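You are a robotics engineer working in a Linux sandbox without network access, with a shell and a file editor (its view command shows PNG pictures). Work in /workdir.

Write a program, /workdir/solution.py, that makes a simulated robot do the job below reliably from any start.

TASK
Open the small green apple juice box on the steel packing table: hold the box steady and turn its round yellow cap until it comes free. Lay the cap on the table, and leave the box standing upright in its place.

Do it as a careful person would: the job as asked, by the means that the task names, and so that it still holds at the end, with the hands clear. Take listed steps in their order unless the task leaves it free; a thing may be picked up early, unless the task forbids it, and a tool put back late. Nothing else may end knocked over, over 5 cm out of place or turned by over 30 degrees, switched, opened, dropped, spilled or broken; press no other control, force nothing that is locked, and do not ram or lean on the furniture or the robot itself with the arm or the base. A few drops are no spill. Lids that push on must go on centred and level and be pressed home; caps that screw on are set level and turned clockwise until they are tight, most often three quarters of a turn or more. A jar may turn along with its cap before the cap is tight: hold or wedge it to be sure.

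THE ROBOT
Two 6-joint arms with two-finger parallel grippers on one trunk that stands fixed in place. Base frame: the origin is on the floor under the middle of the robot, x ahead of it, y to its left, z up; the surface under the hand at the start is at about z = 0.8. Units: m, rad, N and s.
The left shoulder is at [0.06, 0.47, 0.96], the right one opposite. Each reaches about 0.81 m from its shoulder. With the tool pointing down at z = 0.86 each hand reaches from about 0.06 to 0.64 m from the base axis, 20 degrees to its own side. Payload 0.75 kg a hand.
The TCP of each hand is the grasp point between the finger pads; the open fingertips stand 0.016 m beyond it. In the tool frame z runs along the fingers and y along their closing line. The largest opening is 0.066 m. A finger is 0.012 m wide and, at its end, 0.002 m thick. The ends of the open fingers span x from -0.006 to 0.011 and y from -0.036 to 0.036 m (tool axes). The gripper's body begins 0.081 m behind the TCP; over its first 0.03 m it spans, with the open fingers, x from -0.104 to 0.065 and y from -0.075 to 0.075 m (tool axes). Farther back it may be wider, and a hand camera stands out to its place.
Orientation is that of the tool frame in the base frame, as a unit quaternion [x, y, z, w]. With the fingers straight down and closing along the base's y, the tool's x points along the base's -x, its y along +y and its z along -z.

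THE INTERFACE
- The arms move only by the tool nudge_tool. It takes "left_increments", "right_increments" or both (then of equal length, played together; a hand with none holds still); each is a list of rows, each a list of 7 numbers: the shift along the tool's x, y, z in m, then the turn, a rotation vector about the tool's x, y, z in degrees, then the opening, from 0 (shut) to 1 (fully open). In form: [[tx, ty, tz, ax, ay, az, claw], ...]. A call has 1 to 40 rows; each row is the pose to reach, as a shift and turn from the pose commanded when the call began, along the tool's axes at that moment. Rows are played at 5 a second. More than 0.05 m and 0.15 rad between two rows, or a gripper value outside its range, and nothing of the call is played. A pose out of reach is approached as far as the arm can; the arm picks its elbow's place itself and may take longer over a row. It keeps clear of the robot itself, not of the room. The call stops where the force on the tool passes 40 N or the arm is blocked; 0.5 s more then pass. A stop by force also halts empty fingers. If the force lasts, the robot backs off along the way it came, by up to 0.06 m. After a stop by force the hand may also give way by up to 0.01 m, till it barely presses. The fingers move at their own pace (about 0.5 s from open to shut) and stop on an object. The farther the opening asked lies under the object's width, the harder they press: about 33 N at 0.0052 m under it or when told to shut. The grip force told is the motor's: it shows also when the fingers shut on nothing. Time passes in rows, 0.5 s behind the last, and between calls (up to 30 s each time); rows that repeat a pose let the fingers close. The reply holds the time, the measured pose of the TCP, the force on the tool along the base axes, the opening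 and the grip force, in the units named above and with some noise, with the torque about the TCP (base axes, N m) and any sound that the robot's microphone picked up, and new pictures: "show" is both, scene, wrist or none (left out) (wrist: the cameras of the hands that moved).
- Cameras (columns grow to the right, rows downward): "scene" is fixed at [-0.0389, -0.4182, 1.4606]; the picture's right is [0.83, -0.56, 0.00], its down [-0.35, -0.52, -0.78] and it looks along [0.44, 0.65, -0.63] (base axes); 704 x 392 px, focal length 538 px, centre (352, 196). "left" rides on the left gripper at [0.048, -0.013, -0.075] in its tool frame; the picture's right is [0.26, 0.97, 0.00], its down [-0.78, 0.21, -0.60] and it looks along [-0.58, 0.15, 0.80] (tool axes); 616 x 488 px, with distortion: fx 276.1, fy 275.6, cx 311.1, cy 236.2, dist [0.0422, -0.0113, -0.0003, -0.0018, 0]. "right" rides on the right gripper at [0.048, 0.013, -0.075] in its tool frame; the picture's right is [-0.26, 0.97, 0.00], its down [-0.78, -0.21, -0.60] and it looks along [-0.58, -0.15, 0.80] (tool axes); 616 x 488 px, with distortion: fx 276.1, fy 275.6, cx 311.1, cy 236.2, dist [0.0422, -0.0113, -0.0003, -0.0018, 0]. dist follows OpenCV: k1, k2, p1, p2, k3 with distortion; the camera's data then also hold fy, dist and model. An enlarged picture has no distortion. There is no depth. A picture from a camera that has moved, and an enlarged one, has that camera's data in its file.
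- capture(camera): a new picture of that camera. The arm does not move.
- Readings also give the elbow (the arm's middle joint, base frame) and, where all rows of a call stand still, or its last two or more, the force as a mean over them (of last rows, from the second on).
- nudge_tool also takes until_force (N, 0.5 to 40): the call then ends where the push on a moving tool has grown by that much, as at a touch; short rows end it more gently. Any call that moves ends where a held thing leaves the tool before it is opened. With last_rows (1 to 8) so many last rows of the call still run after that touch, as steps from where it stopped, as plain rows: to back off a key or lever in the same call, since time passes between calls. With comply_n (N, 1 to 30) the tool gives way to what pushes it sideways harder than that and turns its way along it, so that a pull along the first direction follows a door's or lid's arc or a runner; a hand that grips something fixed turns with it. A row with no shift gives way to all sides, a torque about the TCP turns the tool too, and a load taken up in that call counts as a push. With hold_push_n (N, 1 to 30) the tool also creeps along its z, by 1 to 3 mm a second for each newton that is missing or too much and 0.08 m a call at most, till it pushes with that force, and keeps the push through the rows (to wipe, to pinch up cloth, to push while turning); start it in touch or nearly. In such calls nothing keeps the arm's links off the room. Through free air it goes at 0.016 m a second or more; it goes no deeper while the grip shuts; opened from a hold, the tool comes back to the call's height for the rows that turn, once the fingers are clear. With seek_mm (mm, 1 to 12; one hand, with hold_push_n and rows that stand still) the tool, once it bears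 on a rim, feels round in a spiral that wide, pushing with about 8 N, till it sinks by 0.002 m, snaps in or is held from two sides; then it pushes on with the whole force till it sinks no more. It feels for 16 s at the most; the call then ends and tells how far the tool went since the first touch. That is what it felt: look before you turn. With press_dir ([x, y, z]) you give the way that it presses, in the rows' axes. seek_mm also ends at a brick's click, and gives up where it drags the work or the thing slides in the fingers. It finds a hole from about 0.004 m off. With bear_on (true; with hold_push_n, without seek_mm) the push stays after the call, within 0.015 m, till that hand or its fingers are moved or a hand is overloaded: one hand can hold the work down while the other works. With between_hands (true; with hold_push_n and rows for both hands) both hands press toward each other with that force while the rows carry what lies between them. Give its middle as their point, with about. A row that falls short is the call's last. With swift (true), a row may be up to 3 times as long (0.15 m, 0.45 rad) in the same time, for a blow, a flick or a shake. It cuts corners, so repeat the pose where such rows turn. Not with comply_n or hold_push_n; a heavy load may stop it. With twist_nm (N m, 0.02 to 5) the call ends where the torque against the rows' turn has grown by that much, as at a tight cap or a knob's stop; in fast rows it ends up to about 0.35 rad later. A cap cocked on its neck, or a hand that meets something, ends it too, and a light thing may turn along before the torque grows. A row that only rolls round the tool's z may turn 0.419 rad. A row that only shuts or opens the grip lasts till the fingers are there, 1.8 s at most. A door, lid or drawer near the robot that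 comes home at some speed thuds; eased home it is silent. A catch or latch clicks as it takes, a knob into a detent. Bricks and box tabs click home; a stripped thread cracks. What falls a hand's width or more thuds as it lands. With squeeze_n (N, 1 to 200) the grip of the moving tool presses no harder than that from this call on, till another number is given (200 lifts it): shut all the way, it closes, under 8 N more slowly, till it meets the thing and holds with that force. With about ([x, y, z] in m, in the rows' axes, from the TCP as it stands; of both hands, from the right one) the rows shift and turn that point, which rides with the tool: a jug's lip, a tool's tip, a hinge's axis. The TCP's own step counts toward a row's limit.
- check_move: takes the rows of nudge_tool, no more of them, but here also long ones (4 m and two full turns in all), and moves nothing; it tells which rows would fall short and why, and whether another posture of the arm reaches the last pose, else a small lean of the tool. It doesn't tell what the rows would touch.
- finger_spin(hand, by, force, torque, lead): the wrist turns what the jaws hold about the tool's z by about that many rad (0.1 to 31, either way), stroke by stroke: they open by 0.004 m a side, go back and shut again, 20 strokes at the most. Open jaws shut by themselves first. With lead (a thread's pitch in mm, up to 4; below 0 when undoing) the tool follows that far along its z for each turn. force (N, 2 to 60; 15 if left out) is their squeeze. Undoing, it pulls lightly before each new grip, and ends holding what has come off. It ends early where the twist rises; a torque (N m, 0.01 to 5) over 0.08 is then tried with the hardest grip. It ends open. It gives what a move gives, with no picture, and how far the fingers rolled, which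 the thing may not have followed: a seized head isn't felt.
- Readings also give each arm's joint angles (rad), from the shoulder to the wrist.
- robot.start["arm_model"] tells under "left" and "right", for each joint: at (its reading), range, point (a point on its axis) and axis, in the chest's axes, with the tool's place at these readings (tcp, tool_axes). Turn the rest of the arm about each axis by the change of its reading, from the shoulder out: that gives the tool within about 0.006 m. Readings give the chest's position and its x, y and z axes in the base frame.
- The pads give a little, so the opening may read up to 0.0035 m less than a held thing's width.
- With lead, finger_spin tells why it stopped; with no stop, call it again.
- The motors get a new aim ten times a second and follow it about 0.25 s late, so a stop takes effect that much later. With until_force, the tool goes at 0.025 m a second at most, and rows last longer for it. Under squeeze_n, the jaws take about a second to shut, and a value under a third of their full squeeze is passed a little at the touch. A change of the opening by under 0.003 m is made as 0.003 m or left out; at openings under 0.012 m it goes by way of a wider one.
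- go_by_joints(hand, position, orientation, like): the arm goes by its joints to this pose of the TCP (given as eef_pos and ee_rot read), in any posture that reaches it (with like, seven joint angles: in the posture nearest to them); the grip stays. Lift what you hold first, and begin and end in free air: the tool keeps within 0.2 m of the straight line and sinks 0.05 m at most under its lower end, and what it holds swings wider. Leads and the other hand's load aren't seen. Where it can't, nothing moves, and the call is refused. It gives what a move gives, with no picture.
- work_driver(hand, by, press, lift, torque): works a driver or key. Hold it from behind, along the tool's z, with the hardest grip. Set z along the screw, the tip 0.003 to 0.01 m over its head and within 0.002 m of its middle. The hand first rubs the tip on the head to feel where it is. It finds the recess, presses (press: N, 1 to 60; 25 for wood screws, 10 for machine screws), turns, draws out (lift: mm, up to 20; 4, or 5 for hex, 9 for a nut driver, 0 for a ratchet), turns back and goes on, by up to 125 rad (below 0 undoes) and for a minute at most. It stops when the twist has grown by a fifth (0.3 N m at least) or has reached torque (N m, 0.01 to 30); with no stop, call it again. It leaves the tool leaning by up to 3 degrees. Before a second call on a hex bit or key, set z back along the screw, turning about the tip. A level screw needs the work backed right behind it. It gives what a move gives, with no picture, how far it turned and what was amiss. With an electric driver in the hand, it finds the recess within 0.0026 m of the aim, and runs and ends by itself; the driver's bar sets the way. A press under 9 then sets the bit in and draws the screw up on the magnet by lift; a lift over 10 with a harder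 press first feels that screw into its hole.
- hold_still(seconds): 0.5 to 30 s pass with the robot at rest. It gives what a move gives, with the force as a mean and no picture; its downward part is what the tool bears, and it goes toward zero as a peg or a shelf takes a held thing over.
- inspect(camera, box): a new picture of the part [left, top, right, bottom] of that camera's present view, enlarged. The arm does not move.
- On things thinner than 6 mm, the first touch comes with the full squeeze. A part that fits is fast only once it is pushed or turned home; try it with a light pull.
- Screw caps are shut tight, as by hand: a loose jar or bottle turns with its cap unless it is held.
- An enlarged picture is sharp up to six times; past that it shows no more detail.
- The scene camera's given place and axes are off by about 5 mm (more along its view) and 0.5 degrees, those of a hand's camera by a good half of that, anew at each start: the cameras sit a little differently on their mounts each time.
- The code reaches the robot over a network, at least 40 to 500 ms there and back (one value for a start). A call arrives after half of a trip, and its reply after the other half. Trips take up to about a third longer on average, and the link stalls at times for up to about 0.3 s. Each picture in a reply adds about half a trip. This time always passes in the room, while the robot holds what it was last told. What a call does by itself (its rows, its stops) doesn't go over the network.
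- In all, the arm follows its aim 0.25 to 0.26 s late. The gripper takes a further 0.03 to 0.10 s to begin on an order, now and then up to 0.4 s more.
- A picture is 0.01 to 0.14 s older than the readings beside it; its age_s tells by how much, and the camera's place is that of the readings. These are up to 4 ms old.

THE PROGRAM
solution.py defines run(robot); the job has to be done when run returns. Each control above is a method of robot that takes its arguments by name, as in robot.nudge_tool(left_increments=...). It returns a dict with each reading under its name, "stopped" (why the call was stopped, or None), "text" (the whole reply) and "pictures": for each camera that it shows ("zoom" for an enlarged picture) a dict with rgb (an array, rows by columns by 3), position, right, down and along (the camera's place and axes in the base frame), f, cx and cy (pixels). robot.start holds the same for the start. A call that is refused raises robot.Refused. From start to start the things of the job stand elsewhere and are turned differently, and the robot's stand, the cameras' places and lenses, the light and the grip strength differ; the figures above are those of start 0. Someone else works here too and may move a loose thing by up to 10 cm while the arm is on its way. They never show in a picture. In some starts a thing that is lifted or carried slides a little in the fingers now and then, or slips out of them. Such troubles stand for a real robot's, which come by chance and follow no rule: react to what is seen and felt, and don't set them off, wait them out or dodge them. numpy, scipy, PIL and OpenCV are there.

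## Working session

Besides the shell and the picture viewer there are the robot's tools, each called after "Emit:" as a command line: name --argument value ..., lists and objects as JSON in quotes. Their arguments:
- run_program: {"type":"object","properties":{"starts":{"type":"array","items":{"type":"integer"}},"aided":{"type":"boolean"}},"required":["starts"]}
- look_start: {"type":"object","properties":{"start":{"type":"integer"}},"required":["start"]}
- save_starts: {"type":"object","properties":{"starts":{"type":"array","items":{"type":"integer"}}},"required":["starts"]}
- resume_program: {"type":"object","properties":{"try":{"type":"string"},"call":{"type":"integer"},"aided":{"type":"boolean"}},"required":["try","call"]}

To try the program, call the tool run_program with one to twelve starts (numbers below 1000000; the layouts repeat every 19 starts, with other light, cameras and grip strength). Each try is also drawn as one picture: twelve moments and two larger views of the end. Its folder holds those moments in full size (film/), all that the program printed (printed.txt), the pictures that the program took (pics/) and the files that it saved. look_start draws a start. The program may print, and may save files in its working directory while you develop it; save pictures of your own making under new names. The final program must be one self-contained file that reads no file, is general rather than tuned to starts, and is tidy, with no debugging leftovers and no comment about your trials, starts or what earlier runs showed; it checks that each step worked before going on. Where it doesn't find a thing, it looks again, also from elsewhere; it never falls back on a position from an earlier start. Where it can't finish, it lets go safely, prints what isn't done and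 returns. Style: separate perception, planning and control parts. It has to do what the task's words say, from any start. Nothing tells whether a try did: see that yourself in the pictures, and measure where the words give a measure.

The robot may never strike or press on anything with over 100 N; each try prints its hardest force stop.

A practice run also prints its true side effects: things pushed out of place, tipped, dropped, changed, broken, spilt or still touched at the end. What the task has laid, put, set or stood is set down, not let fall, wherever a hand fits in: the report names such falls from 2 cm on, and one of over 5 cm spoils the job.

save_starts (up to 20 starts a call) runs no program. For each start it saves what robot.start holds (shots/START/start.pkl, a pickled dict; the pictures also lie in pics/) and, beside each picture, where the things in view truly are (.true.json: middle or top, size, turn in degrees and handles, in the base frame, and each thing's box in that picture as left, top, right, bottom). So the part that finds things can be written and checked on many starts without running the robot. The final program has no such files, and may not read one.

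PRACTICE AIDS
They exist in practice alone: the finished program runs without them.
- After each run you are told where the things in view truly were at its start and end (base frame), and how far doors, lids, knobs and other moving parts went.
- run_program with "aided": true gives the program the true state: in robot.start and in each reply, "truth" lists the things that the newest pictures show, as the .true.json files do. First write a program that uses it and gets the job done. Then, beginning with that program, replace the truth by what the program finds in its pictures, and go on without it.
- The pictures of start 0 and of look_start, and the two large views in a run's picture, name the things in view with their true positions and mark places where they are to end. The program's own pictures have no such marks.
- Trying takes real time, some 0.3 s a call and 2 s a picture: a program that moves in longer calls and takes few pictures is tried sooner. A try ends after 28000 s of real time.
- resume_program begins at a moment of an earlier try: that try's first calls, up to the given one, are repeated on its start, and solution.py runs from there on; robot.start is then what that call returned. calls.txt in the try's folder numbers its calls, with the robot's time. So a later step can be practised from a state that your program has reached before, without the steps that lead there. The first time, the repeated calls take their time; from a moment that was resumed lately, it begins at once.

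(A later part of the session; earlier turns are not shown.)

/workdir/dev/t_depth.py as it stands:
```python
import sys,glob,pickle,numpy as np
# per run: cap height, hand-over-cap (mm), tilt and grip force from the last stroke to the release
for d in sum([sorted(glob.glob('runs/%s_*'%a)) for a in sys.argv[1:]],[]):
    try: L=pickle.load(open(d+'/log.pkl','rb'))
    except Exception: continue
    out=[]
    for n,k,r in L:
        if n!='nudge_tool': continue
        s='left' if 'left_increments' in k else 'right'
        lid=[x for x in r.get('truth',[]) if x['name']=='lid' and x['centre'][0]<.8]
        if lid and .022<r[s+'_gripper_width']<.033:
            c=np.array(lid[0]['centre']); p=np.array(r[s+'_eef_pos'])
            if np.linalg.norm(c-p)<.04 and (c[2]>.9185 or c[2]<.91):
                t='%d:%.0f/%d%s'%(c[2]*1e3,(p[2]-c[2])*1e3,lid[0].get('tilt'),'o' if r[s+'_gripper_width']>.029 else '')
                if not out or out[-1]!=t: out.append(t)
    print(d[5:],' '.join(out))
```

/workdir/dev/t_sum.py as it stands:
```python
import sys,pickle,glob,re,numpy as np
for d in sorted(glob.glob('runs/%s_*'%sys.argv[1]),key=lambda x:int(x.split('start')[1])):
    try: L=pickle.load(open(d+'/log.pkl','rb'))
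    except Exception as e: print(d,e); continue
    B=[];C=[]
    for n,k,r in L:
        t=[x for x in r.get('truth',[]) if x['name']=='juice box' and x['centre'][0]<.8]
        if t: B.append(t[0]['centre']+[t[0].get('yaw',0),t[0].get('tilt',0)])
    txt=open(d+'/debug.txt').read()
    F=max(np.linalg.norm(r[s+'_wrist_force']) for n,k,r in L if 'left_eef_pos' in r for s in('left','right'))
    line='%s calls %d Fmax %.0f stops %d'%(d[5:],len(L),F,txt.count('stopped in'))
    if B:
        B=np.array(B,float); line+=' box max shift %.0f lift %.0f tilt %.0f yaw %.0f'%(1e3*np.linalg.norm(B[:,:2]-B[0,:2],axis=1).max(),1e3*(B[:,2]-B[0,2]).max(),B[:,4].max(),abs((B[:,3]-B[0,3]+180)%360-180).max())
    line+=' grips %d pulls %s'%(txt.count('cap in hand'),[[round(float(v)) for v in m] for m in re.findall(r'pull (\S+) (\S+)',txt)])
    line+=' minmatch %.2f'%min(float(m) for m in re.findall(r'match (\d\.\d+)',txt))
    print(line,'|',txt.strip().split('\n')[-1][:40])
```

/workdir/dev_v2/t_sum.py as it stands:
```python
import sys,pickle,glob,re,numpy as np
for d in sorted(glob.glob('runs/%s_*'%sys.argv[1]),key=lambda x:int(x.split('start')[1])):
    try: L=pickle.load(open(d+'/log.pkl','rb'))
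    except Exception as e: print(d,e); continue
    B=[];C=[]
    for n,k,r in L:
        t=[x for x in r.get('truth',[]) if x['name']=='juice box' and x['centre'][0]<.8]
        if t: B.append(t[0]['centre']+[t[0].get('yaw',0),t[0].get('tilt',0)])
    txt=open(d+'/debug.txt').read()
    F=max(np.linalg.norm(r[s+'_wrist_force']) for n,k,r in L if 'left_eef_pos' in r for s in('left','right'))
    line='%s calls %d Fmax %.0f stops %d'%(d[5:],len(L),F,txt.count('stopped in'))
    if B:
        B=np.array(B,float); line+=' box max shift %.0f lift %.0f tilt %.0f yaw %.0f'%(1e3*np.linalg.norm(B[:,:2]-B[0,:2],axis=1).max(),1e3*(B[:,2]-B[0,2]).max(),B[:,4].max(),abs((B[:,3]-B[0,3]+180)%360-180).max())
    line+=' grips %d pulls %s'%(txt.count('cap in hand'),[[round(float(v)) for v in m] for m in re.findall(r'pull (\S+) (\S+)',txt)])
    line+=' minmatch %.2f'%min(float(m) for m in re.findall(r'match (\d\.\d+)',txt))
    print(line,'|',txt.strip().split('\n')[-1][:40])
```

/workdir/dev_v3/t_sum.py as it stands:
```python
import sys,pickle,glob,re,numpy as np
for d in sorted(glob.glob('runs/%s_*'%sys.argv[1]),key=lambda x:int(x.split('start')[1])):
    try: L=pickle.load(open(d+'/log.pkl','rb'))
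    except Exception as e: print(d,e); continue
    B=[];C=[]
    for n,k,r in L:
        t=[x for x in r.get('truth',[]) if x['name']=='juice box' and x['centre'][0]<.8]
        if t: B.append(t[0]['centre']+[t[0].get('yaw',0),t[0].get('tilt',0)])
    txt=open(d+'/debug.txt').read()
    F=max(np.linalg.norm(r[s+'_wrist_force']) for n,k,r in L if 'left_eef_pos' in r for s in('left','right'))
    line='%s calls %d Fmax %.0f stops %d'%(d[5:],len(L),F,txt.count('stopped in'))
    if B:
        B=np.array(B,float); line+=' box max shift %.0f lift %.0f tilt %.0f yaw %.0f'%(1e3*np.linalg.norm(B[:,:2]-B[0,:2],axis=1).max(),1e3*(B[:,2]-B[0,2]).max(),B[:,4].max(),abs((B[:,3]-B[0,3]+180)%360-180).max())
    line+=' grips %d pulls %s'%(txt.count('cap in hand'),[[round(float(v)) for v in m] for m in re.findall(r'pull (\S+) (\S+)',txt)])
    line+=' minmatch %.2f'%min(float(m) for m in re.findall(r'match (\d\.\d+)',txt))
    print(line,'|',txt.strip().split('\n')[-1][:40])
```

```bash
cd /workdir && ls runs | tail -1; R=$(ls runs | tail -1 | cut -c1-3); python3 dev/t_sum.py $R | cut -c1-170; python3 dev/t_depth.py $R | cut -c1-230
```

```text
038_start600067
038_start600001 calls 307 Fmax 28 stops 0 box max shift 9 lift 1 tilt 3 yaw 1 grips 3 pulls [[13, 0], [21, 0], [32, 0]] minmatch 0.88 | Not done: laying the cap on the ta
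038_start600002 calls 96 Fmax 27 stops 0 box max shift 6 lift 1 tilt 3 yaw 1 grips 3 pulls [[8, 0], [21, 0], [32, 0]] minmatch 0.90 | Done: the box stands open in its pla
038_start600003 calls 92 Fmax 35 stops 0 box max shift 5 lift 1 tilt 3 yaw 2 grips 3 pulls [[14, 0], [20, 0], [33, 0]] minmatch 0.91 | Done: the box stands open in its pl
038_start600004 calls 97 Fmax 29 stops 0 box max shift 8 lift 0 tilt 1 yaw 2 grips 3 pulls [[8, 0], [18, 0], [34, 0]] minmatch 0.89 | Done: the box stands open in its pla
038_start600005 calls 92 Fmax 25 stops 0 box max shift 7 lift 0 tilt 1 yaw 7 grips 3 pulls [[9, 0], [17, 0], [32, 0]] minmatch 0.89 | Done: the box stands open in its pla
038_start600006 calls 85 Fmax 25 stops 0 box max shift 3 lift 0 tilt 1 yaw 4 grips 3 pulls [[9, 0], [21, 0], [28, 0]] minmatch 0.85 | Done: the box stands open in its pla
038_start600007 calls 89 Fmax 23 stops 0 box max shift 7 lift 0 tilt 0 yaw 7 grips 3 pulls [[10, 0], [20, 0], [34, 0]] minmatch 0.88 | Done: the box stands open in its pl
038_start600008 calls 89 Fmax 27 stops 0 box max shift 5 lift 0 tilt 2 yaw 3 grips 3 pulls [[9, 0], [21, 0], [32, 0]] minmatch 0.85 | Done: the box stands open in its pla
038_start600009 calls 92 Fmax 29 stops 0 box max shift 4 lift 1 tilt 2 yaw 5 grips 3 pulls [[8, 0], [17, 0], [29, 0]] minmatch 0.90 | Done: the box stands open in its pla
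038_start600010 calls 100 Fmax 29 stops 0 box max shift 6 lift 0 tilt 1 yaw 1 grips 3 pulls [[10, 0], [18, 0], [32, 0]] minmatch 0.74 | Done: the box stands open in its p
038_start600011 calls 92 Fmax 24 stops 0 box max shift 4 lift 0 tilt 2 yaw 3 grips 3 pulls [[9, 0], [20, 0], [31, 0]] minmatch 0.79 | Done: the box stands open in its pla
038_start600067 calls 87 Fmax 27 stops 0 box max shift 6 lift 1 tilt 3 yaw 3 grips 3 pulls [[7, 0], [19, 0], [33, 0]] minmatch 0.86 | Done: the box stands open in its pla
038_start600001 919:10/3 919:10/2 919:10/3 921:10/5 919:12/2o 920:10/3o 920:8/3o 920:7/4o 919:7/1o 919:6/1o 919:6/1 932:6/1 940:6/1 952:5/2 952:6/2 947:6/5 961:7/6 837:7/5 832:6/5 828:7/5 823:7/5 820:7/5 816:7/5 812:6/5 809:6/5
038_start600002 919:13/2 919:13/1 920:13/7 919:15/0o 919:12/0o 919:8/0o 919:7/0 927:7/1 941:7/1 952:7/1 954:6/1 948:6/6 961:7/3 838:6/4 833:7/4 830:6/4 826:6/4 821:6/4 818:6/4 814:6/4 811:6/4 811:5/4 811:6/4
038_start600003 919:17/2 919:18/3 921:18/2 922:18/2 919:21/3o 919:12/3o 919:17/3o 919:15/3o 920:13/2 934:13/2 940:14/2 953:13/2 954:14/2 959:13/2 834:11/4 829:12/4 825:11/4 821:11/4 818:11/4 813:11/4 809:11/4 806:11/4 806:11/2
038_start600004 919:12/1 919:14/0 919:14/1 919:14/0o 919:7/0o 919:8/0o 919:8/0 927:8/1 938:7/1 954:8/0 956:8/1 957:8/3 837:8/2 831:9/2 828:8/2 823:8/2 819:8/2 815:8/2 809:9/2 808:8/2
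038_start600005 919:15/0 919:16/0 919:16/1 919:16/0o 919:11/0o 919:10/0 928:11/1 937:10/0 951:11/1 955:10/1 956:10/1 835:10/2 830:10/2 826:10/2 821:10/2 817:10/2 814:10/2 808:10/2 807:9/2 806:10/2
038_start600006 919:13/0 919:13/2 919:13/0o 919:5/0o 919:7/0o 919:8/1 928:7/0 940:8/0 947:8/0 950:7/1 961:7/4 835:7/3 831:7/3 827:7/3 823:7/3 819:6/3 815:7/3 810:7/3 809:7/3
038_start600007 919:13/1 919:13/0 919:14/2 919:14/0o 919:8/0o 919:7/1 929:7/1 939:8/1 953:8/1 955:7/1 960:7/2 836:6/2 832:6/2 827:7/2 823:6/2 820:6/2 816:6/2 812:6/2 810:6/2
038_start600008 919:12/1 919:11/1 920:11/2 919:12/1o 919:6/1o 919:4/1 928:4/2 940:4/1 952:3/2 953:3/2 956:4/4 964:4/5 838:4/4 833:3/3 829:4/4 825:4/3 821:4/3 818:4/3 813:4/3 812:4/3
038_start600009 919:12/2 919:10/1 920:10/5 919:11/1o 919:6/1o 919:5/0 927:5/1 937:4/1 948:5/1 950:5/0 959:6/3 839:5/3 834:5/3 830:6/3 826:6/3 822:6/3 817:6/3 814:5/3 810:5/3
038_start600010 919:13/1 919:13/0 919:14/1 919:14/0o 919:9/0o 919:6/0o 919:7/0o 920:7/0 930:7/1 937:8/1 952:8/1 953:8/1 949:8/2 962:8/2 835:8/1 830:8/1 825:8/1 822:8/1 818:8/1 813:8/1 810:8/1 808:7/1
038_start600011 919:14/2 919:16/1 920:16/5 919:17/0o 919:13/0o 919:10/0o 919:12/0o 919:13/1 928:12/1 939:13/1 950:12/1 952:12/2 955:12/2 832:11/2 827:12/2 823:12/2 819:11/2 815:11/2 810:12/2 806:12/2 806:11/2
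038_start600067 919:11/2 920:10/6 920:11/6 919:12/1o 920:7/5o 920:5/5o 919:4/5 927:4/4 939:4/4 953:4/4 957:4/5 955:5/1 964:4/2 839:5/1 834:5/1 830:5/1 826:5/1 821:5/1 817:5/1 813:5/1 811:5/1
```

```bash
cd /workdir; ls; ls runs/038_start600001; cat runs/038_start600001/printed.txt | tail -30; wc -l runs/038_start600001/debug.txt
```

```text
dev
dev_v1
dev_v2
dev_v3
pics
runs
shots
solution.py
start0
calls.txt
debug.txt
film
film.png
log.pkl
pics
printed.txt
sheet.png
solution.py
Not done: laying the cap on the table (repeated attempts failed).
359 runs/038_start600001/debug.txt
```

```bash
cd /workdir; cat dev/f_job.py
```

```text
# ----------------------------------------------------------------------------------------------
# The job
# ----------------------------------------------------------------------------------------------


class Job:
    """Looks at how things stand and does what is still missing, checking each step before the next."""

    BOX_SQUEEZE, CAP_SQUEEZE, CARRY_SQUEEZE = 20, 35, 10
    ROUND_CAP, ALONG_CAP = 0.046, 0.031
    ROUNDS, MOST_STROKES = 7, 6
    SURVEY_SHIFTS = (0.0, 0.0, 0.0), (-0.09, 0.13, 0.0), (0.04, 0.22, 0.0), (0.0, -0.03, -0.06)
    OPENING = "opening the box and laying its cap on the table"
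    LAYING = "laying the cap on the table"
    LEAVING = "leaving the box upright in its place"

    def __init__(self, robot):
        self.link = Link(robot)
        self.arms = {side: Arm(self.link, side) for side in SIDES}
        self.eyes = Eyes(robot, self.arms)
        self.plan = self.holder = self.turner = None
        self.box = self.box_from_above = self.box_place = self.cap_place = None
        self.held_at, self.way_back = None, []
        self.turned = self.spare_reach = 0.0
        self.missing = self.OPENING

    def do(self):
        for _ in range(self.ROUNDS):
            capped = self.find_box()
            if capped:
                self.missing = self.OPENING
                self.open_box()
            elif self.cap_place is None or self.find_cap(self.cap_place, 0.06) is None:
                self.missing = self.LAYING
                self.lay_fallen_cap()
            else:
                self.missing = self.LEAVING
                self.check_box_place()
                return
            self.withdraw()
        raise Unfinished("repeated attempts failed")

    # Looking

    def look_around(self, look):
        """Try each camera; where none shows the thing, move both hands and try again."""
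        found = None
        for shift in self.SURVEY_SHIFTS:
            for arm in self.arms.values():
                post = arm.rest.shifted(np.multiply(shift, [1, np.sign(arm.kinematics.shoulder[1]), 1]))
                if not arm.is_at(post, 0.03):
                    arm.travel(post)
            found = next((seen for seen in map(look, ("scene", *SIDES)) if seen is not None), None)
            if found is not None:
                break
        self.withdraw()
        return found

    def find_box(self):
        """Find where the box stands, and tell whether its cap is on."""
        models = (CAPPED_BOX, OPEN_BOX) if self.turned else (CAPPED_BOX,)
        seen = self.look_around(lambda name: self.eyes.search(name, models))
        if seen is None:
            raise Unfinished("the box is not seen standing on the table")
        self.box = upright(np.r_[seen.pose.at(BOX_MIDDLE)[:2], TABLE_Z], seen.pose.yaw)
        if not self.turned:
            self.box_place = self.box
        return seen.capped or not self.turned

    def find_cap(self, near, radius):
        return self.look_around(lambda name: self.eyes.find_cap(name, near, radius))

    def check_box_place(self):
        off = self.box_place.sees(self.box)
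        print("box off", off.position * 1e3, np.degrees(wrapped(off.yaw, np.pi)))  # DBG
        if np.linalg.norm(off.position) > 0.05 or abs(wrapped(off.yaw, np.pi)) > np.radians(30):
            raise Unfinished("the box has shifted or turned too far")

    # Holding the box

    def open_box(self):
        self.swing_in()
        if self.close_in() and self.grip_box():
            places = cap_places(self.box, self.turner.kinematics, self.eyes.view(self.turner.side))
            if self.unscrew():
                self.missing = self.LAYING
                self.lay_cap(self.turner, places)
            else:
                self.spare_reach = min(self.spare_reach + 0.02, 0.04)

    def swing_in(self):
        kinematics = {side: arm.kinematics for side, arm in self.arms.items()}
        for plan in hold_plans(self.box, kinematics, self.spare_reach):
            holder, look = self.arms[plan.holder], hold_pose(self.box, plan.heading, LOOK_BACK)
            high = Pose(np.r_[look.position[:2], TABLE_Z + SWING_HEIGHT], look.axes)
            print(plan)  # DBG
            if holder.swing_to(high, holder.kinematics.from_the_side(look)):
                self.plan, self.holder, self.turner = plan, holder, self.arms[plan.turner]
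                return
            holder.go_home()
        raise Unfinished("the hands cannot get at the box")

    def close_in(self):
        """Bring the open fingers round the box, looking again on the way; False if it isn't where it was."""
        holder, heading, box = self.holder, self.plan.heading, self.box
        again = self.eyes.search("scene")
        if again is not None and np.linalg.norm(again.pose.position - box.position) > 0.03:
            return False
        for back, slack in ((LOOK_BACK, 0.05), (0.09, 0.015), (0.05, 0.008)):
            self.way_back.append(hold_pose(box, heading, back))
            if not holder.reach(self.way_back[-1], 0.007):
                return False
            seen = self.eyes.track(holder.side, box, slack)
            if seen is None or np.linalg.norm(seen.pose.at(BOX_MIDDLE) - box.at(BOX_MIDDLE)) > 0.01 + slack:
                return False
            box = seen.pose
        ok = holder.reach(hold_pose(box, heading), 0.0025, step=0.015)  # DBG
        print("box in hand", holder.pose.local(box.at(HOLD_HEIGHT * UP)) * 1e3)  # DBG
        return ok  # DBG
        return holder.reach(hold_pose(box, heading), 0.0025, step=0.015)

    def grip_box(self):
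        holder, shift = self.holder, self.plan.shift
        across = 2 * BOX_HALF[np.argmax(abs(self.box.axes.T @ holder.pose.axes[:, 1])[:2])]
        holder.relax()
        if abs(holder.grip(self.BOX_SQUEEZE) - across) > 0.008:
            return False
        self.held_at = holder.pose
        if shift.any() and not holder.reach(self.held_at.shifted(shift), 0.004, step=0.01):
            return False
        self.box = self.box.shifted(shift)
        return holder.relax(-0.018 * UP)

    def keep_box_down(self):
        holder = self.holder
        for _ in range(3):
            if holder.height > self.held_at.position[2] + 0.0015 and holder.aim.position[2] > holder.height - 0.03:
                holder.command(holder.aim.shifted(-0.005 * UP))

    def let_go_of_box(self):
        holder = self.holder
        if self.held_at is not None:
            if self.plan.shift.any():
                holder.reach(self.held_at, 0.004, step=0.01)
            self.keep_box_down()
            holder.relax(-0.006 * UP)
        holder.open()
        self.held_at = None
        while self.way_back:
            holder.reach(self.way_back.pop(), step=0.015)

    # Unscrewing

    @staticmethod
    def holds_cap(arm):
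        return abs(arm.width - 2 * CAP_RADIUS + 0.001) < 0.0035

    @property
    def thread_is_undone(self):
        return self.turned > 1.1 * THREAD_TURN

    def unscrew(self):
        """Turn the cap stroke by stroke until it lifts off; False if it isn't in the hand in the end."""
        turner = self.turner
        heading = stroke_start(self.box, self.plan, turner.kinematics)
        if not self.hover(heading):
            return False
        for stroke in range(self.MOST_STROKES):
            lift = THREAD_LIFT * min(self.turned / THREAD_TURN, 1.0)
            if not self.sight_cap(heading, lift):
                return False
            if self.grip_cap(heading, lift):
                if stroke > 0 or not self.thread_is_undone:
                    self.turned += turner.roll(STROKE)
                if self.thread_is_undone and self.deepen_grip() and self.pull_cap():
                    turner.grip(self.CARRY_SQUEEZE)
                    return self.holds_cap(turner)
            turner.relax()
            turner.open(self.ROUND_CAP)
            self.keep_box_down()
        return False

    def hover(self, heading):
        turner = self.turner
        turner.open(self.ROUND_CAP)
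        for look in turner.kinematics.outward(self.box.position) + np.array([0.0, 0.6, -0.6]):
            turner.travel(cap_pose(self.box, look, OVER_BOX + 0.06).shifted(-0.08 * level(look)))
            seen = self.eyes.track(turner.side, self.box, 0.04)
            if seen is not None and turner.travel(cap_pose(seen.pose, heading, OVER_BOX + 0.005), 0.008):
                seen = self.eyes.study_top(turner.side, seen.pose, CAPPED_BOX)
                if seen is not None:
                    self.box_from_above = seen.pose
                    return True
        return False

    def sight_cap(self, heading, lift):
        """Put the open fingers round the cap for a new stroke, and see exactly where it is."""
        turner, box = self.turner, self.box_from_above
        for above in (0.004, 0.025):
            turner.reach(cap_pose(box, heading, CAP_MIDDLE + lift + above), 0.006)
            seen = self.eyes.study_top(turner.side, box, BoxModel(cap_lift=lift))
            if seen is not None and seen.capped:
                self.box_from_above = box.shifted(seen.pose.at(CAP_MIDDLE * UP) - box.at(CAP_MIDDLE * UP))
                return True
        return False

    def grip_cap(self, heading, lift):
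        if not self.turner.reach(cap_pose(self.box_from_above, heading, CAP_MIDDLE + lift), 0.0015):
            return False
        self.turner.grip(self.CAP_SQUEEZE)
        print("cap in hand", self.turner.pose.local(self.box_from_above.at((CAP_MIDDLE + lift) * UP)) * 1e3)  # DBG
        return self.holds_cap(self.turner)

    def deepen_grip(self):
        """Slide the fingers down past the cap's rim, so that a small slip doesn't lose it."""
        turner = self.turner
        turner.relax()
        turner.open(self.ALONG_CAP)
        turner.reach(turner.pose.shifted(-DEEPER_GRIP * UP), 0.0015)
        turner.grip(self.CAP_SQUEEZE)
        return self.holds_cap(turner)

    def pull_cap(self):
        """Lift the cap gently; if the box tries to come along, put it down again and tell False."""
        turner, holder, box = self.turner, self.holder, self.box_from_above
        before, held = turner.pose, holder.height
        for rise in (0.010, 0.020, 0.032):
            turner.reach(before.shifted(rise * UP), step=0.006)
            print("pull", (turner.height - before.position[2]) * 1e3, (holder.height - held) * 1e3)  # DBG
            if not self.holds_cap(turner):
                return True
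            if holder.height - held > 0.003 or turner.height < before.position[2] + rise - 0.012:
                break
        else:
            seen = self.eyes.study_top(turner.side, box, OPEN_BOX, [turner.pose.at(HELD_CAP_HULL)])
            if not self.holds_cap(turner) or seen is not None and seen.pose.position[2] < box.position[2] + 0.012:
                return True
        turner.reach(before, 0.002, step=0.006)
        return False

    # Laying the cap

    def obstacles(self, arm):
        other = next(other for other in self.arms.values() if other is not arm)
        return (self.box, BOX_SPHERES), (other.pose, HAND_SPHERES)

    def lay_cap(self, arm, places):
        """Set the cap down at the first place where it meets the table itself, unless it slips out on the way."""
        for place in places:
            heading = free_heading(place, self.obstacles(arm), 0.03, arm.kinematics)
            on_table = heading is not None and self.carry_down(arm, place, heading)
            if not self.holds_cap(arm):
                return
            if on_table:
                self.cap_place = np.r_[arm.pose.at(CAP_IN_HAND)[:2], TABLE_Z]
                print("laid at", arm.pose.at(CAP_IN_HAND) * 1e3); self.eyes.robot.inspect(camera=arm.side, box=[200, 80, 440, 300])  # DBG
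                arm.open(self.ROUND_CAP)
                self.missing = self.LEAVING
                return
        raise Unfinished("no free place was found for the cap")

    def carry_down(self, arm, place, heading):
        high, low = (cap_pose(upright(place), heading, height) for height in (OVER_BOX, 0.028))
        if not (arm.rise_to(high.position[2]) and arm.travel(high) and self.holds_cap(arm)):
            return False
        if not (arm.reach(low, 0.008) and self.holds_cap(arm) and arm.touch_down()):
            return False
        return arm.pose.at(CAP_IN_HAND)[2] < TABLE_Z + 0.017

    def lay_fallen_cap(self):
        """Take up a cap that has slipped out, and set it down properly."""
        self.cap_place = None
        place = self.find_cap(self.box.position, np.inf)
        if place is None:
            raise Unfinished("the cap is off the box, but is not seen lying on the table")
        for arm in sorted(self.arms.values(), key=lambda arm: arm.kinematics.distance(place)):
            heading = free_heading(place, self.obstacles(arm), 0.005, arm.kinematics)
            if heading is not None:
                places = cap_places(self.box, arm.kinematics, self.eyes.view(arm.side))
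                if self.pick_up(arm, place, heading):
                    self.lay_cap(arm, places)
                return
        raise Unfinished("the cap slipped out, and lies where no hand fits in to take it up again")

    def pick_up(self, arm, place, heading):
        for height, radius in ((OVER_BOX, 0.05), (0.08, 0.025), (0.04, 0.015)):
            if not arm.travel(cap_pose(upright(place), heading, height), 0.008):
                return False
            place = self.eyes.find_cap(arm.side, place, radius)
            if place is None:
                return False
        arm.open(self.ROUND_CAP)
        if not arm.reach(cap_pose(upright(place), heading, 0.016), 0.002) or not arm.touch_down():
            return False
        arm.grip(self.CARRY_SQUEEZE)
        return self.holds_cap(arm)

    # Letting go

    def withdraw(self):
        """Let go of everything without letting it fall, and take both hands home."""
        holder = self.holder if self.way_back else None
        for arm in self.arms.values():
            if arm is not holder:
                if self.holds_cap(arm):
                    arm.touch_down()
                if arm.opening < 0.5:
                    arm.open(self.ROUND_CAP)
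                arm.go_home()
                if arm.opening < 1:
                    arm.open()
        if holder is not None:
            self.let_go_of_box()
        if not all([arm.go_home() for arm in self.arms.values()]):
            raise Unfinished("a hand cannot get back")


def run(robot):
    job = Job(robot)
    try:
        job.do()
        print("Done: the box stands open in its place and its cap lies on the table.")
    except (Unfinished, robot.Refused, ValueError, cv2.error) as reason:
        with suppress(Unfinished, robot.Refused):
            job.withdraw()
        print(f"Not done: {job.missing} ({reason}).")
```

```bash
cd /workdir; cut -c1-220 runs/038_start600001/debug.txt | sed -n 60,240p
```

```text
   #46 t56.0 nudge r n1  p[329.5 -18.8 929.4] F[ 9.1 15.3  6.2] M[-0.7, 0.42, 0.08] w26.1 g33 q6 -2.11 
   #47 t58.1 nudge r n2  p[329.5 -18.9 929.3] F[3.7 6.1 2. ] M[-0.34, 0.13, 0.03] w45.9 g0 q6 -2.11 
      TRUTH juice box [0.326, -0.013, 0.86] yaw -62.0 tilt 2 lid [0.327, -0.015, 0.919] yaw 177.0 tilt 2
   #48 t62.4 nudge r n17  p[332.1 -19.1 933.3] F[ -5.9 -12.1  -7.9] M[0.31, -0.33, 0.01] w45.9 g0 q6 -0.03 
top right #50: mid [330.2 -17.8 878.2] yaw 115.6 lean [ 1.4 -0.8] match 0.99 moved [ 1.4  0.6 -0.2] deg [-0.3  0.4 -0.5]
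   #51 t64.0 nudge r n1  p[332.7 -14.5 932.7] F[ 8.4 13.4  4.7] M[-0.39, 0.09, 0.06] w45.9 g0 q6 -0.02 
   #52 t64.9 nudge r n1  p[332.8 -17.5 929.3] F[ 9.4 15.   3.5] M[0.16, 0.05, -0.04] w45.9 g0 q6 -0.03 
   #53 t66.5 nudge r n3 {'squeeze_n': 35} p[331.5 -17.8 928.9] F[ 3.1  7.9 -0.3] M[0.04, -0.06, -0.02] w26.1 g33 q6 -0.03 
      TRUTH juice box [0.326, -0.013, 0.86] yaw -62.0 tilt 2 lid [0.327, -0.015, 0.919] yaw 178.0 tilt 2
cap in hand [ 1.  -0.3 12.5]
   #54 t67.4 nudge r n1  p[331.8 -17.7 928.9] F[0.7 2.9 0.7] M[-0.62, 0.19, 0.03] w26.1 g33 q6 -0.03 
      TRUTH juice box [0.326, -0.013, 0.86] yaw -62.0 tilt 2 lid [0.327, -0.015, 0.919] yaw 178.0 tilt 3
   #55 t71.5 nudge r n17  p[331.9 -16.7 930.8] F[-1.9 -1.8 -0.3] M[-0.25, 0.03, -0.01] w26.1 g33 q6 -2.11 
      TRUTH juice box [0.328, -0.012, 0.86] yaw -63.0 tilt 3 lid [0.33, -0.012, 0.921] yaw -63.0 tilt 5
   #56 t72.4 nudge r n1  p[331.7 -16.7 930.9] F[-4.3 -6.3 -3.6] M[0.0, -0.19, 0.05] w26.1 g33 q6 -2.11 
      TRUTH juice box [0.328, -0.012, 0.86] yaw -63.0 tilt 2 lid [0.33, -0.012, 0.921] yaw -63.0 tilt 5
   #57 t74.1 nudge r n2  p[331.7 -16.8 930.9] F[4.3 5.7 2.3] M[-0.35, 0.13, 0.04] w31.4 g0 q6 -2.11 
      TRUTH juice box [0.327, -0.012, 0.86] yaw -63.0 tilt 2 lid [0.329, -0.013, 0.919] yaw -63.0 tilt 2
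   #58 t75.0 nudge r n1  p[334.  -14.9 930.3] F[ 9.9 13.8  6.1] M[-0.34, 0.33, -0.01] w31.4 g1 q6 -2.11 
      TRUTH juice box [0.327, -0.012, 0.859] yaw -63.0 tilt 2 lid [0.328, -0.013, 0.92] yaw -52.0 tilt 3
   #59 t76.0 nudge r n1  p[334.7 -14.8 928.5] F[ 8.2 10.2  4.7] M[-0.38, 0.3, 0.04] w31.4 g1 q6 -2.11 
      TRUTH juice box [0.327, -0.012, 0.859] yaw -63.0 tilt 1 lid [0.328, -0.013, 0.92] yaw -50.0 tilt 3
   #60 t76.9 nudge r n1  p[333.4 -15.  927.4] F[ 8.9 13.   3.2] M[0.11, -0.25, -0.01] w31.4 g1 q6 -2.11 
      TRUTH juice box [0.327, -0.012, 0.859] yaw -63.0 tilt 1 lid [0.328, -0.013, 0.92] yaw -54.0 tilt 4
   #61 t77.7 nudge r n1  p[331.7 -15.3 926.3] F[ 9.2 14.9  3.6] M[-0.23, 0.29, 0.07] w31.4 g0 q6 -2.11 
      TRUTH juice box [0.327, -0.012, 0.859] yaw -63.0 tilt 1 lid [0.328, -0.013, 0.919] yaw -55.0 tilt 1
   #62 t78.7 nudge r n1  p[331.1 -16.2 925.1] F[ 8.8 15.1  4.1] M[-0.2, 0.04, 0.03] w31.4 g0 q6 -2.11 
   #63 t80.2 nudge r n3 {'squeeze_n': 35} p[331.2 -16.6 924.9] F[ 8.  14.2  4.9] M[-0.29, 0.03, 0.0] w25.7 g33 q6 -2.11 
   #64 t81.5 nudge r n3  p[332.2 -14.9 937.7] F[ -8.9 -14.4  -6.7] M[0.33, -0.12, -0.01] w25.7 g33 q6 -2.11 
      TRUTH juice box [0.327, -0.012, 0.859] yaw -63.0 tilt 1 lid [0.329, -0.011, 0.932] yaw -54.0 tilt 1
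pull 12.799999999999923 0.0
   #65 t82.5 nudge r n2  p[331.7 -15.5 946. ] F[ -8.4 -13.5  -7.4] M[0.29, -0.24, 0.01] w25.7 g33 q6 -2.10 
      TRUTH juice box [0.327, -0.012, 0.859] yaw -63.0 tilt 1 lid [0.328, -0.011, 0.94] yaw -55.0 tilt 1
pull 21.099999999999895 0.0
   #66 t83.7 nudge r n2  p[331.1 -16.3 957.4] F[ -9.2 -14.3  -7.3] M[0.28, -0.27, -0.04] w25.7 g33 q6 -2.11 
      TRUTH juice box [0.327, -0.012, 0.859] yaw -63.0 tilt 1 lid [0.327, -0.013, 0.952] yaw -54.0 tilt 2
pull 32.49999999999997 0.0
top right #68: mid [328.4 -18.  878.9] yaw 115.1 lean [0.5 0.7] match 0.99 moved [-2.  -0.3  0.6] deg [-1.8 -0.5 -1. ]
   #69 t85.7 nudge r n3 {'squeeze_n': 10} p[331.2 -16.3 957.9] F[3.  4.2 0.6] M[-0.26, 0.18, 0.02] w26.1 g10 q6 -2.11 
      TRUTH juice box [0.327, -0.013, 0.859] yaw -63.0 tilt 1 lid [0.328, -0.012, 0.952] yaw -54.0 tilt 2
   #70 t88.2 nudge r n9  p[341.5 -88.1 953.2] F[13.  18.9  2.1] M[-0.23, 0.23, 0.02] w26.1 g10 q6 -1.05 
      TRUTH juice box [0.327, -0.013, 0.859] yaw -63.0 tilt 1 lid [0.338, -0.084, 0.947] yaw -120.0 tilt 5
   #71 t90.9 nudge r n10  p[ 351.7 -165.3  967.8] F[12.2 14.9  2.8] M[-0.24, 0.39, 0.02] w26.1 g11 q6 -0.00 
      TRUTH juice box [0.326, -0.013, 0.859] yaw -63.0 tilt 1 lid [0.35, -0.162, 0.961] yaw 173.0 tilt 6
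   #72 t92.8 nudge r n6  p[ 350.8 -164.6  843.6] F[4.  3.3 6.6] M[-0.23, 0.21, 0.01] w26.1 g11 q6 0.00 
      TRUTH juice box [0.326, -0.013, 0.859] yaw -63.0 tilt 1 lid [0.349, -0.161, 0.837] yaw 172.0 tilt 5
   #73 t93.7 nudge r n1  p[ 350.2 -165.4  838.4] F[2.9 1.6 5.1] M[-0.28, 0.28, 0.02] w26.1 g10 q6 0.00 
      TRUTH juice box [0.326, -0.013, 0.859] yaw -63.0 tilt 1 lid [0.348, -0.162, 0.832] yaw 172.0 tilt 5
   #74 t94.6 nudge r n1  p[ 350.2 -164.4  834.5] F[4.  3.  5.4] M[-0.25, 0.31, 0.05] w26.1 g11 q6 0.00 
      TRUTH juice box [0.326, -0.013, 0.859] yaw -63.0 tilt 1 lid [0.348, -0.16, 0.828] yaw 172.0 tilt 5
   #75 t95.5 nudge r n1  p[ 350.3 -164.2  829.8] F[2.8 2.3 6. ] M[-0.31, 0.29, 0.03] w26.1 g11 q6 0.00 
      TRUTH juice box [0.326, -0.013, 0.859] yaw -63.0 tilt 1 lid [0.348, -0.16, 0.823] yaw 172.0 tilt 5
   #76 t96.3 nudge r n1  p[ 350.7 -164.   826.6] F[3.2 2.8 6.4] M[-0.3, 0.31, 0.02] w26.1 g11 q6 0.00 
      TRUTH juice box [0.326, -0.013, 0.859] yaw -63.0 tilt 1 lid [0.349, -0.16, 0.82] yaw 172.0 tilt 5
   #77 t97.3 nudge r n1  p[ 350.4 -164.   822.9] F[2.9 3.  5.6] M[-0.3, 0.28, 0.04] w26.1 g11 q6 0.00 
      TRUTH juice box [0.326, -0.013, 0.859] yaw -63.0 tilt 1 lid [0.348, -0.16, 0.816] yaw 172.0 tilt 5
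   #78 t98.2 nudge r n1  p[ 350.7 -163.8  818.1] F[3.5 3.9 5.9] M[-0.31, 0.29, 0.03] w26.1 g11 q6 0.00 
      TRUTH juice box [0.326, -0.013, 0.859] yaw -63.0 tilt 1 lid [0.349, -0.16, 0.812] yaw 172.0 tilt 5
   #79 t99.1 nudge r n1  p[ 350.7 -163.7  815.4] F[ 1.5  1.6 10.4] M[-0.34, 0.35, -0.08] w26.1 g11 q6 0.00 
      TRUTH juice box [0.326, -0.013, 0.859] yaw -63.0 tilt 1 lid [0.349, -0.16, 0.809] yaw 172.0 tilt 5
   #80 t100.0 nudge r n1  p[ 350.8 -163.7  815.3] F[ 0.2  0.3 17.6] M[-0.62, 0.32, -0.12] w26.1 g11 q6 0.01 
   #81 t100.9 nudge r n1  p[ 350.6 -163.7  815.3] F[-2.1 -1.9 -2.8] M[0.22, -0.45, 0.1] w26.1 g11 q6 -0.00 
laid at [ 349.9 -164.4  801.8]
      TRUTH juice box [0.326, -0.013, 0.859] yaw -63.0 tilt 1 lid [0.348, -0.16, 0.809] yaw 172.0 tilt 5
   #83 t102.4 nudge r n2  p[ 348.6 -162.4  815.4] F[ 0.9  1.8 -1. ] M[0.0, 0.14, -0.08] w46.2 g0 q6 0.01 
      TRUTH juice box [0.326, -0.013, 0.859] yaw -63.0 tilt 0 lid [0.354, -0.165, 0.809] yaw 172.0 tilt 5
   #84 t104.6 nudge r n7  p[ 347.5 -165.7  963.3] F[-1.  -0.8 -9.7] M[0.29, -0.13, 0.01] w46.2 g0 q6 0.02 
      TRUTH juice box [0.326, -0.013, 0.859] yaw -63.0 tilt 0 lid [0.352, -0.169, 0.956] yaw 172.0 tilt 4
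   #85 t106.7 nudge r n7  p[ 266.2 -114.4 1091. ] F[ -2.8  -5.6 -10.7] M[0.34, -0.09, 0.02] w46.2 g0 q6 1.04 
      TRUTH juice box [0.326, -0.013, 0.859] yaw -63.0 tilt 0 lid [0.263, -0.121, 1.084] yaw 128.0 tilt 4
   #86 t108.0 nudge r n2  p[ 265.8 -114.2 1092.8] F[-1.9 -4.9 -7.8] M[0.2, -0.03, 0.03] w66.0 g0 q6 1.05 
      TRUTH juice box [0.326, -0.013, 0.859] yaw -63.0 tilt 0 lid [0.263, -0.131, 1.086] yaw 128.0 tilt 4
   #87 t108.9 nudge l n1  p[328.9  -5.9 872.5] F[-5.8  7.7  9.5] M[0.56, 0.25, 0.07] w36.6 g19 q6 0.03 
      TRUTH juice box [0.327, -0.013, 0.859] yaw -63.0 tilt 1 lid [0.263, -0.131, 1.086] yaw 128.0 tilt 4
   #88 t110.2 nudge l n2  p[330.1  -5.3 872.3] F[-5.   8.5  6.5] M[-0.04, -0.04, -0.06] w65.7 g0 q6 0.03 
      TRUTH juice box [0.326, -0.013, 0.859] yaw -63.0 tilt 0 lid [0.263, -0.131, 1.086] yaw 128.0 tilt 4
   #89 t111.9 nudge l n5  p[299.5  41.7 884.3] F[  4.9  -7.3 -13.7] M[-0.35, -0.3, -0.1] w65.7 g0 q6 0.02 
      TRUTH juice box [0.326, -0.013, 0.859] yaw -63.0 tilt 0 lid [0.263, -0.131, 1.087] yaw 128.0 tilt 4
   #90 t113.3 nudge l n4  p[276.4  77.5 902.9] F[  4.2  -7.4 -13.7] M[-0.34, -0.26, -0.06] w65.7 g0 q6 0.01 
   #91 t115.1 nudge l n5  p[229.7 109.6 936.1] F[  2.8 -11.  -11.8] M[-0.38, -0.22, 0.08] w65.7 g0 q6 -0.12 
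   #92 t116.4 nudge l n3  p[227.9 110.1 991.8] F[ -0.3  -1.9 -12.3] M[-0.31, -0.23, 0.07] w65.7 g0 q6 -0.23 
      TRUTH juice box [0.326, -0.013, 0.859] yaw -63.0 tilt 0 lid [0.263, -0.131, 1.088] yaw 128.0 tilt 4
   #93 t119.7 go_by l n0  p[ 273.1   93.4 1049.2] F[-9.2 14.9 -8.5] M[-0.43, -0.12, -0.05] w65.7 g0 q6 1.04 
search scene capped False #95: mid [314.9 -27.8 880. ] yaw 119.6 lean [-0.  -0.1] match 0.93 
patches scene [] near [ 349.9 -164.4  800. ]
patches left [] near [ 349.9 -164.4  800. ]
patches right [] near [ 349.9 -164.4  800. ]
   #99 t124.0 nudge l n7  p[ 187.1  221.6 1054.5] F[  8.1 -10.5   5.9] M[0.18, 0.18, -0.01] w65.7 g0 q6 1.10 
      TRUTH juice box [0.326, -0.013, 0.859] yaw -63.0 tilt 0 lid [0.263, -0.131, 1.089] yaw 128.0 tilt 4
   #100 t126.1 nudge r n7  p[ 176.6 -241.2 1090. ] F[ 7.6 10.   6.5] M[-0.01, -0.1, 0.02] w66.0 g0 q6 1.10 
      TRUTH juice box [0.326, -0.013, 0.859] yaw -63.0 tilt 0 lid [0.173, -0.258, 1.082] yaw 128.0 tilt 5
      TRUTH juice box [0.326, -0.013, 0.859] yaw -63.0 tilt 0 lid [0.172, -0.258, 1.082] yaw 128.0 tilt 5
patches scene [] near [ 349.9 -164.4  800. ]
patches left [] near [ 349.9 -164.4  800. ]
patches right [] near [ 349.9 -164.4  800. ]
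   #104 t129.1 nudge l n7  p[ 316.   312.9 1050.3] F[-10.    4.4  -6.1] M[-0.25, -0.32, 0.01] w65.7 g0 q6 0.55 heard: thud
      TRUTH juice box [0.326, -0.013, 0.859] yaw -63.0 tilt 0 lid [0.137, -0.235, 0.838] yaw -3.0 tilt 180
   #105 t131.2 nudge r n7  p[ 303.9 -334.6 1083.6] F[-11.5  -4.5  -8.6] M[0.01, 0.24, -0.01] w66.0 g0 q6 0.51 
patches scene [] near [ 349.9 -164.4  800. ]
patches left [] near [ 349.9 -164.4  800. ]
patches right [] near [ 349.9 -164.4  800. ]
   #109 t135.0 nudge l n11  p[273.7  61.  992.7] F[-7.9 16.4 -6.6] M[-0.35, -0.28, -0.02] w65.7 g0 q6 1.08 
   #110 t138.0 nudge r n11  p[ 268.3  -83.8 1023.3] F[ -8.4 -17.   -7.8] M[0.37, -0.09, 0.01] w66.0 g0 q6 1.07 
      TRUTH juice box [0.326, -0.013, 0.859] yaw -63.0 tilt 0 lid [0.137, -0.235, 0.839] yaw -3.0 tilt 180
      TRUTH juice box [0.326, -0.013, 0.859] yaw -63.0 tilt 0 lid [0.137, -0.235, 0.838] yaw -3.0 tilt 180
patches scene [] near [ 349.9 -164.4  800. ]
patches left [] near [ 349.9 -164.4  800. ]
patches right [] near [ 349.9 -164.4  800. ]
   #114 t140.4 nudge l n4  p[ 277.1   94.5 1052.7] F[ 0.1 -0.3 -8.3] M[-0.43, -0.13, 0.02] w65.7 g0 q6 1.04 
   #115 t142.0 nudge r n4  p[ 265.9 -115.7 1084.9] F[-1.2 -1.9 -9.3] M[0.35, -0.16, -0.05] w66.0 g0 q6 1.04 
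patches scene [array([ 541.5, -321.5,  800. ]), array([337.6,  -8.7, 800. ]), array([354. ,   0.9, 800. ])] near [314.9 -27.8 800. ]
patches left [] near [314.9 -27.8 800. ]
patches right [array([ 555.3, -358. ,  800. ]), array([341. , -18.3, 800. ]), array([328.7, -18.2, 800. ])] near [314.9 -27.8 800. ]
cap [341.9 -20.  800. ] size 1.36 misfit 0.370
cap [335.1 -24.4 800. ] size 1.26 misfit 0.389
cap [341.8 -20.  800. ] size 1.35 misfit 0.372
cap [335.1 -24.5 800. ] size 1.25 misfit 0.390
cap [380.7   3.6 800. ] size 0.65 misfit 0.204
   #125 t146.8 nudge l n7  p[ 184.1  221.5 1058.6] F[  5.6 -10.6   6.5] M[0.35, 0.11, -0.04] w65.7 g0 q6 1.11 
      TRUTH juice box [0.326, -0.013, 0.859] yaw -63.0 tilt 0 lid [0.137, -0.235, 0.839] yaw -3.0 tilt 180
   #126 t148.9 nudge r n7  p[ 176.9 -242.8 1090.3] F[ 6.2 10.3  6.4] M[0.16, -0.08, 0.05] w66.0 g0 q6 1.10 
      TRUTH juice box [0.326, -0.013, 0.859] yaw -63.0 tilt 0 lid [0.137, -0.235, 0.838] yaw -3.0 tilt 180
patches scene [array([ 541.9, -321.8,  800. ]), array([337.8,  -8.6, 800. ]), array([354. ,   0.9, 800. ])] near [314.9 -27.8 800. ]
patches left [] near [314.9 -27.8 800. ]
patches right [array([ 559.8, -373.7,  800. ]), array([ 564.1, -346.4,  800. ]), array([345.1,  -3.4, 800. ]), array([ 146.7, -249. ,  800. ])] near [314.9 -27.8 800. ]
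cap [349.5   3.9 800. ] size 1.02 misfit 0.228
cap [349.6   4.  800. ] size 1.03 misfit 0.228
cap [ 146.9 -248.7  800. ] size 1.01 misfit 0.010
   #135 t153.2 nudge l n7  p[ 274.8   94.7 1050.1] F[-8.4 14.5 -9.1] M[-0.4, -0.15, 0.05] w65.7 g0 q6 1.05 
   #136 t155.3 nudge r n7  p[ 263.9 -116.7 1082. ] F[-10.1 -14.8 -10.6] M[0.25, -0.3, -0.05] w66.0 g0 q6 1.04 
   #138 t158.3 nudge r n10  p[ 149.1 -246.   971.2] F[ 4.3 10.9  5.1] M[-0.35, 0.11, -0.03] w66.0 g0 q6 0.01 
patches right [array([ 148.9, -235.3,  800. ])] near [ 146.9 -248.7  800. ]
cap [ 149.9 -233.9  800. ] size 1.05 misfit 0.036
cap [ 144.5 -243.7  800. ] size 0.70 misfit 0.294
cap [ 148.9 -235.6  800. ] size 1.16 misfit 0.010
   #141 t160.4 nudge r n4  p[ 146.6 -235.1  894.1] F[2.1 2.1 7.3] M[-0.37, 0.03, 0.1] w66.0 g0 q6 0.02 
patches right [array([ 150.1, -231.7,  800. ])] near [ 148.9 -235.6  800. ]
cap [ 150.2 -231.9  800. ] size 1.24 misfit 0.006
cap [ 150.2 -231.8  800. ] size 1.26 misfit 0.008
   #144 t162.4 nudge r n4  p[ 145.5 -234.4  967.4] F[ 2.1 -1.4 -9.1] M[0.34, 0.0, -0.04] w66.0 g0 q6 0.02 
   #145 t165.1 nudge r n10  p[ 267.4 -115.9 1085.2] F[ -9.2 -14.9 -11.3] M[0.32, -0.04, -0.01] w66.0 g0 q6 1.04 
search scene capped False #147: mid [315.  -27.8 879.9] yaw 119.5 lean [-0.  -0.1] match 0.93 
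patches scene [array([ 541.5, -321.3,  800. ]), array([337.7,  -8.7, 800. ]), array([354. ,   0.9, 800. ])] near [315.  -27.8 800. ]
patches left [] near [315.  -27.8 800. ]
patches right [array([ 554.4, -356.7,  800. ]), array([332. , -22.8, 800. ])] near [315.  -27.8 800. ]
cap [341.4 -19.9 800. ] size 1.36 misfit 0.372
cap [334.8 -24.5 800. ] size 1.25 misfit 0.389
   #156 t171.1 nudge l n7  p[ 185.4  221.4 1057.9] F[ 7.  -9.9  5.9] M[0.37, 0.07, -0.06] w65.7 g0 q6 1.10 
      TRUTH juice box [0.326, -0.013, 0.859] yaw -63.0 tilt 0 lid [0.137, -0.235, 0.839] yaw -3.0 tilt 180
   #157 t173.2 nudge r n7  p[ 177.2 -241.  1088. ] F[ 6.1 10.1  6.4] M[0.11, -0.24, -0.02] w66.0 g0 q6 1.10 
      TRUTH juice box [0.326, -0.013, 0.859] yaw -63.0 tilt 0 lid [0.137, -0.235, 0.838] yaw -3.0 tilt 180
patches scene [array([ 541.6, -321.8,  800. ]), array([337.6,  -8.7, 800. ]), array([354. ,   0.9, 800. ])] near [315.  -27.8 800. ]
patches left [array([339.9, -54. , 800. ])] near [315.  -27.8 800. ]
cap [340.  -54.7 800. ] size 0.64 misfit 0.445
cap [345.1 -64.6 800. ] size 1.03 misfit 0.453
patches right [array([ 558.3, -373.5,  800. ]), array([ 563.7, -346.7,  800. ]), array([343.5,  -0.7, 800. ]), array([ 146.3, -249.3,  800. ])] near [315.  -27.8 800. ]
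cap [347.8   5.8 800. ] size 0.91 misfit 0.255
cap [347.8   5.9 800. ] size 0.92 misfit 0.255
cap [ 146.6 -249.   800. ] size 1.07 misfit 0.016
   #167 t177.9 nudge l n7  p[ 272.6   96.8 1050.8] F[-9.4 14.1 -8.2] M[-0.38, -0.14, 0.03] w65.7 g0 q6 1.05 
   #168 t180.0 nudge r n7  p[ 267.4 -117.2 1082.7] F[ -9.5 -15.1 -10.4] M[0.36, -0.13, -0.03] w66.0 g0 q6 1.04 
   #170 t183.0 nudge r n10  p[ 147.6 -246.1  968.9] F[ 4.8 11.6  3.8] M[-0.33, 0.17, -0.02] w66.0 g0 q6 0.02 
patches right [array([ 149.6, -235.1,  800. ])] near [ 146.6 -249.   800. ]
cap [ 150.4 -233.7  800. ] size 1.04 misfit 0.032
   #173 t185.0 nudge r n4  p[ 150.7 -232.5  893.6] F[0.3 1.9 7.1] M[-0.34, 0.03, 0.05] w66.0 g0 q6 0.01 
patches right [array([ 149.2, -232. ,  800. ])] near [ 150.4 -233.7  800. ]
cap [ 149.4 -232.5  800. ] size 1.25 misfit 0.005
cap [ 149.3 -232.3  800. ] size 1.27 misfit 0.013
   #176 t187.1 nudge r n4  p[ 148.  -235.3  967.5] F[ 0.9 -0.6 -9.5] M[0.29, -0.25, 0.09] w66.0 g0 q6 0.00 
   #177 t189.8 nudge r n10  p[ 266.3 -115.  1082.9] F[ -9.6 -15.6 -11.1] M[0.4, -0.11, 0.04] w66.0 g0 q6 1.04 
search scene capped False #179: mid [314.8 -28.1 880. ] yaw 118.9 lean [-0.  -0.1] match 0.93 
patches scene [array([ 541.7, -321.8,  800. ]), array([337.6,  -8.7, 800. ]), array([354. ,   0.9, 800. ])] near [314.8 -28.1 800. ]
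patches left [] near [314.8 -28.1 800. ]
patches right [array([ 554.9, -356.6,  800. ]), array([340.8, -18.1, 800. ]), array([332.5, -23.2, 800. ])] near [314.8 -28.1 800. ]
cap [341.8 -20.  800. ] size 1.35 misfit 0.373
cap [335.  -24.5 800. ] size 1.26 misfit 0.389
cap [381.3   3.7 800. ] size 0.61 misfit 0.238
cap [341.7 -20.1 800. ] size 1.35 misfit 0.373
cap [334.8 -24.6 800. ] size 1.25 misfit 0.392
cap [380.7   3.6 800. ] size 0.64 misfit 0.206
   #189 t195.7 nudge l n7  p[ 184.5  221.  1057.2] F[  6.4 -10.2   5.8] M[0.24, 0.06, -0.04] w65.7 g0 q6 1.10 
```

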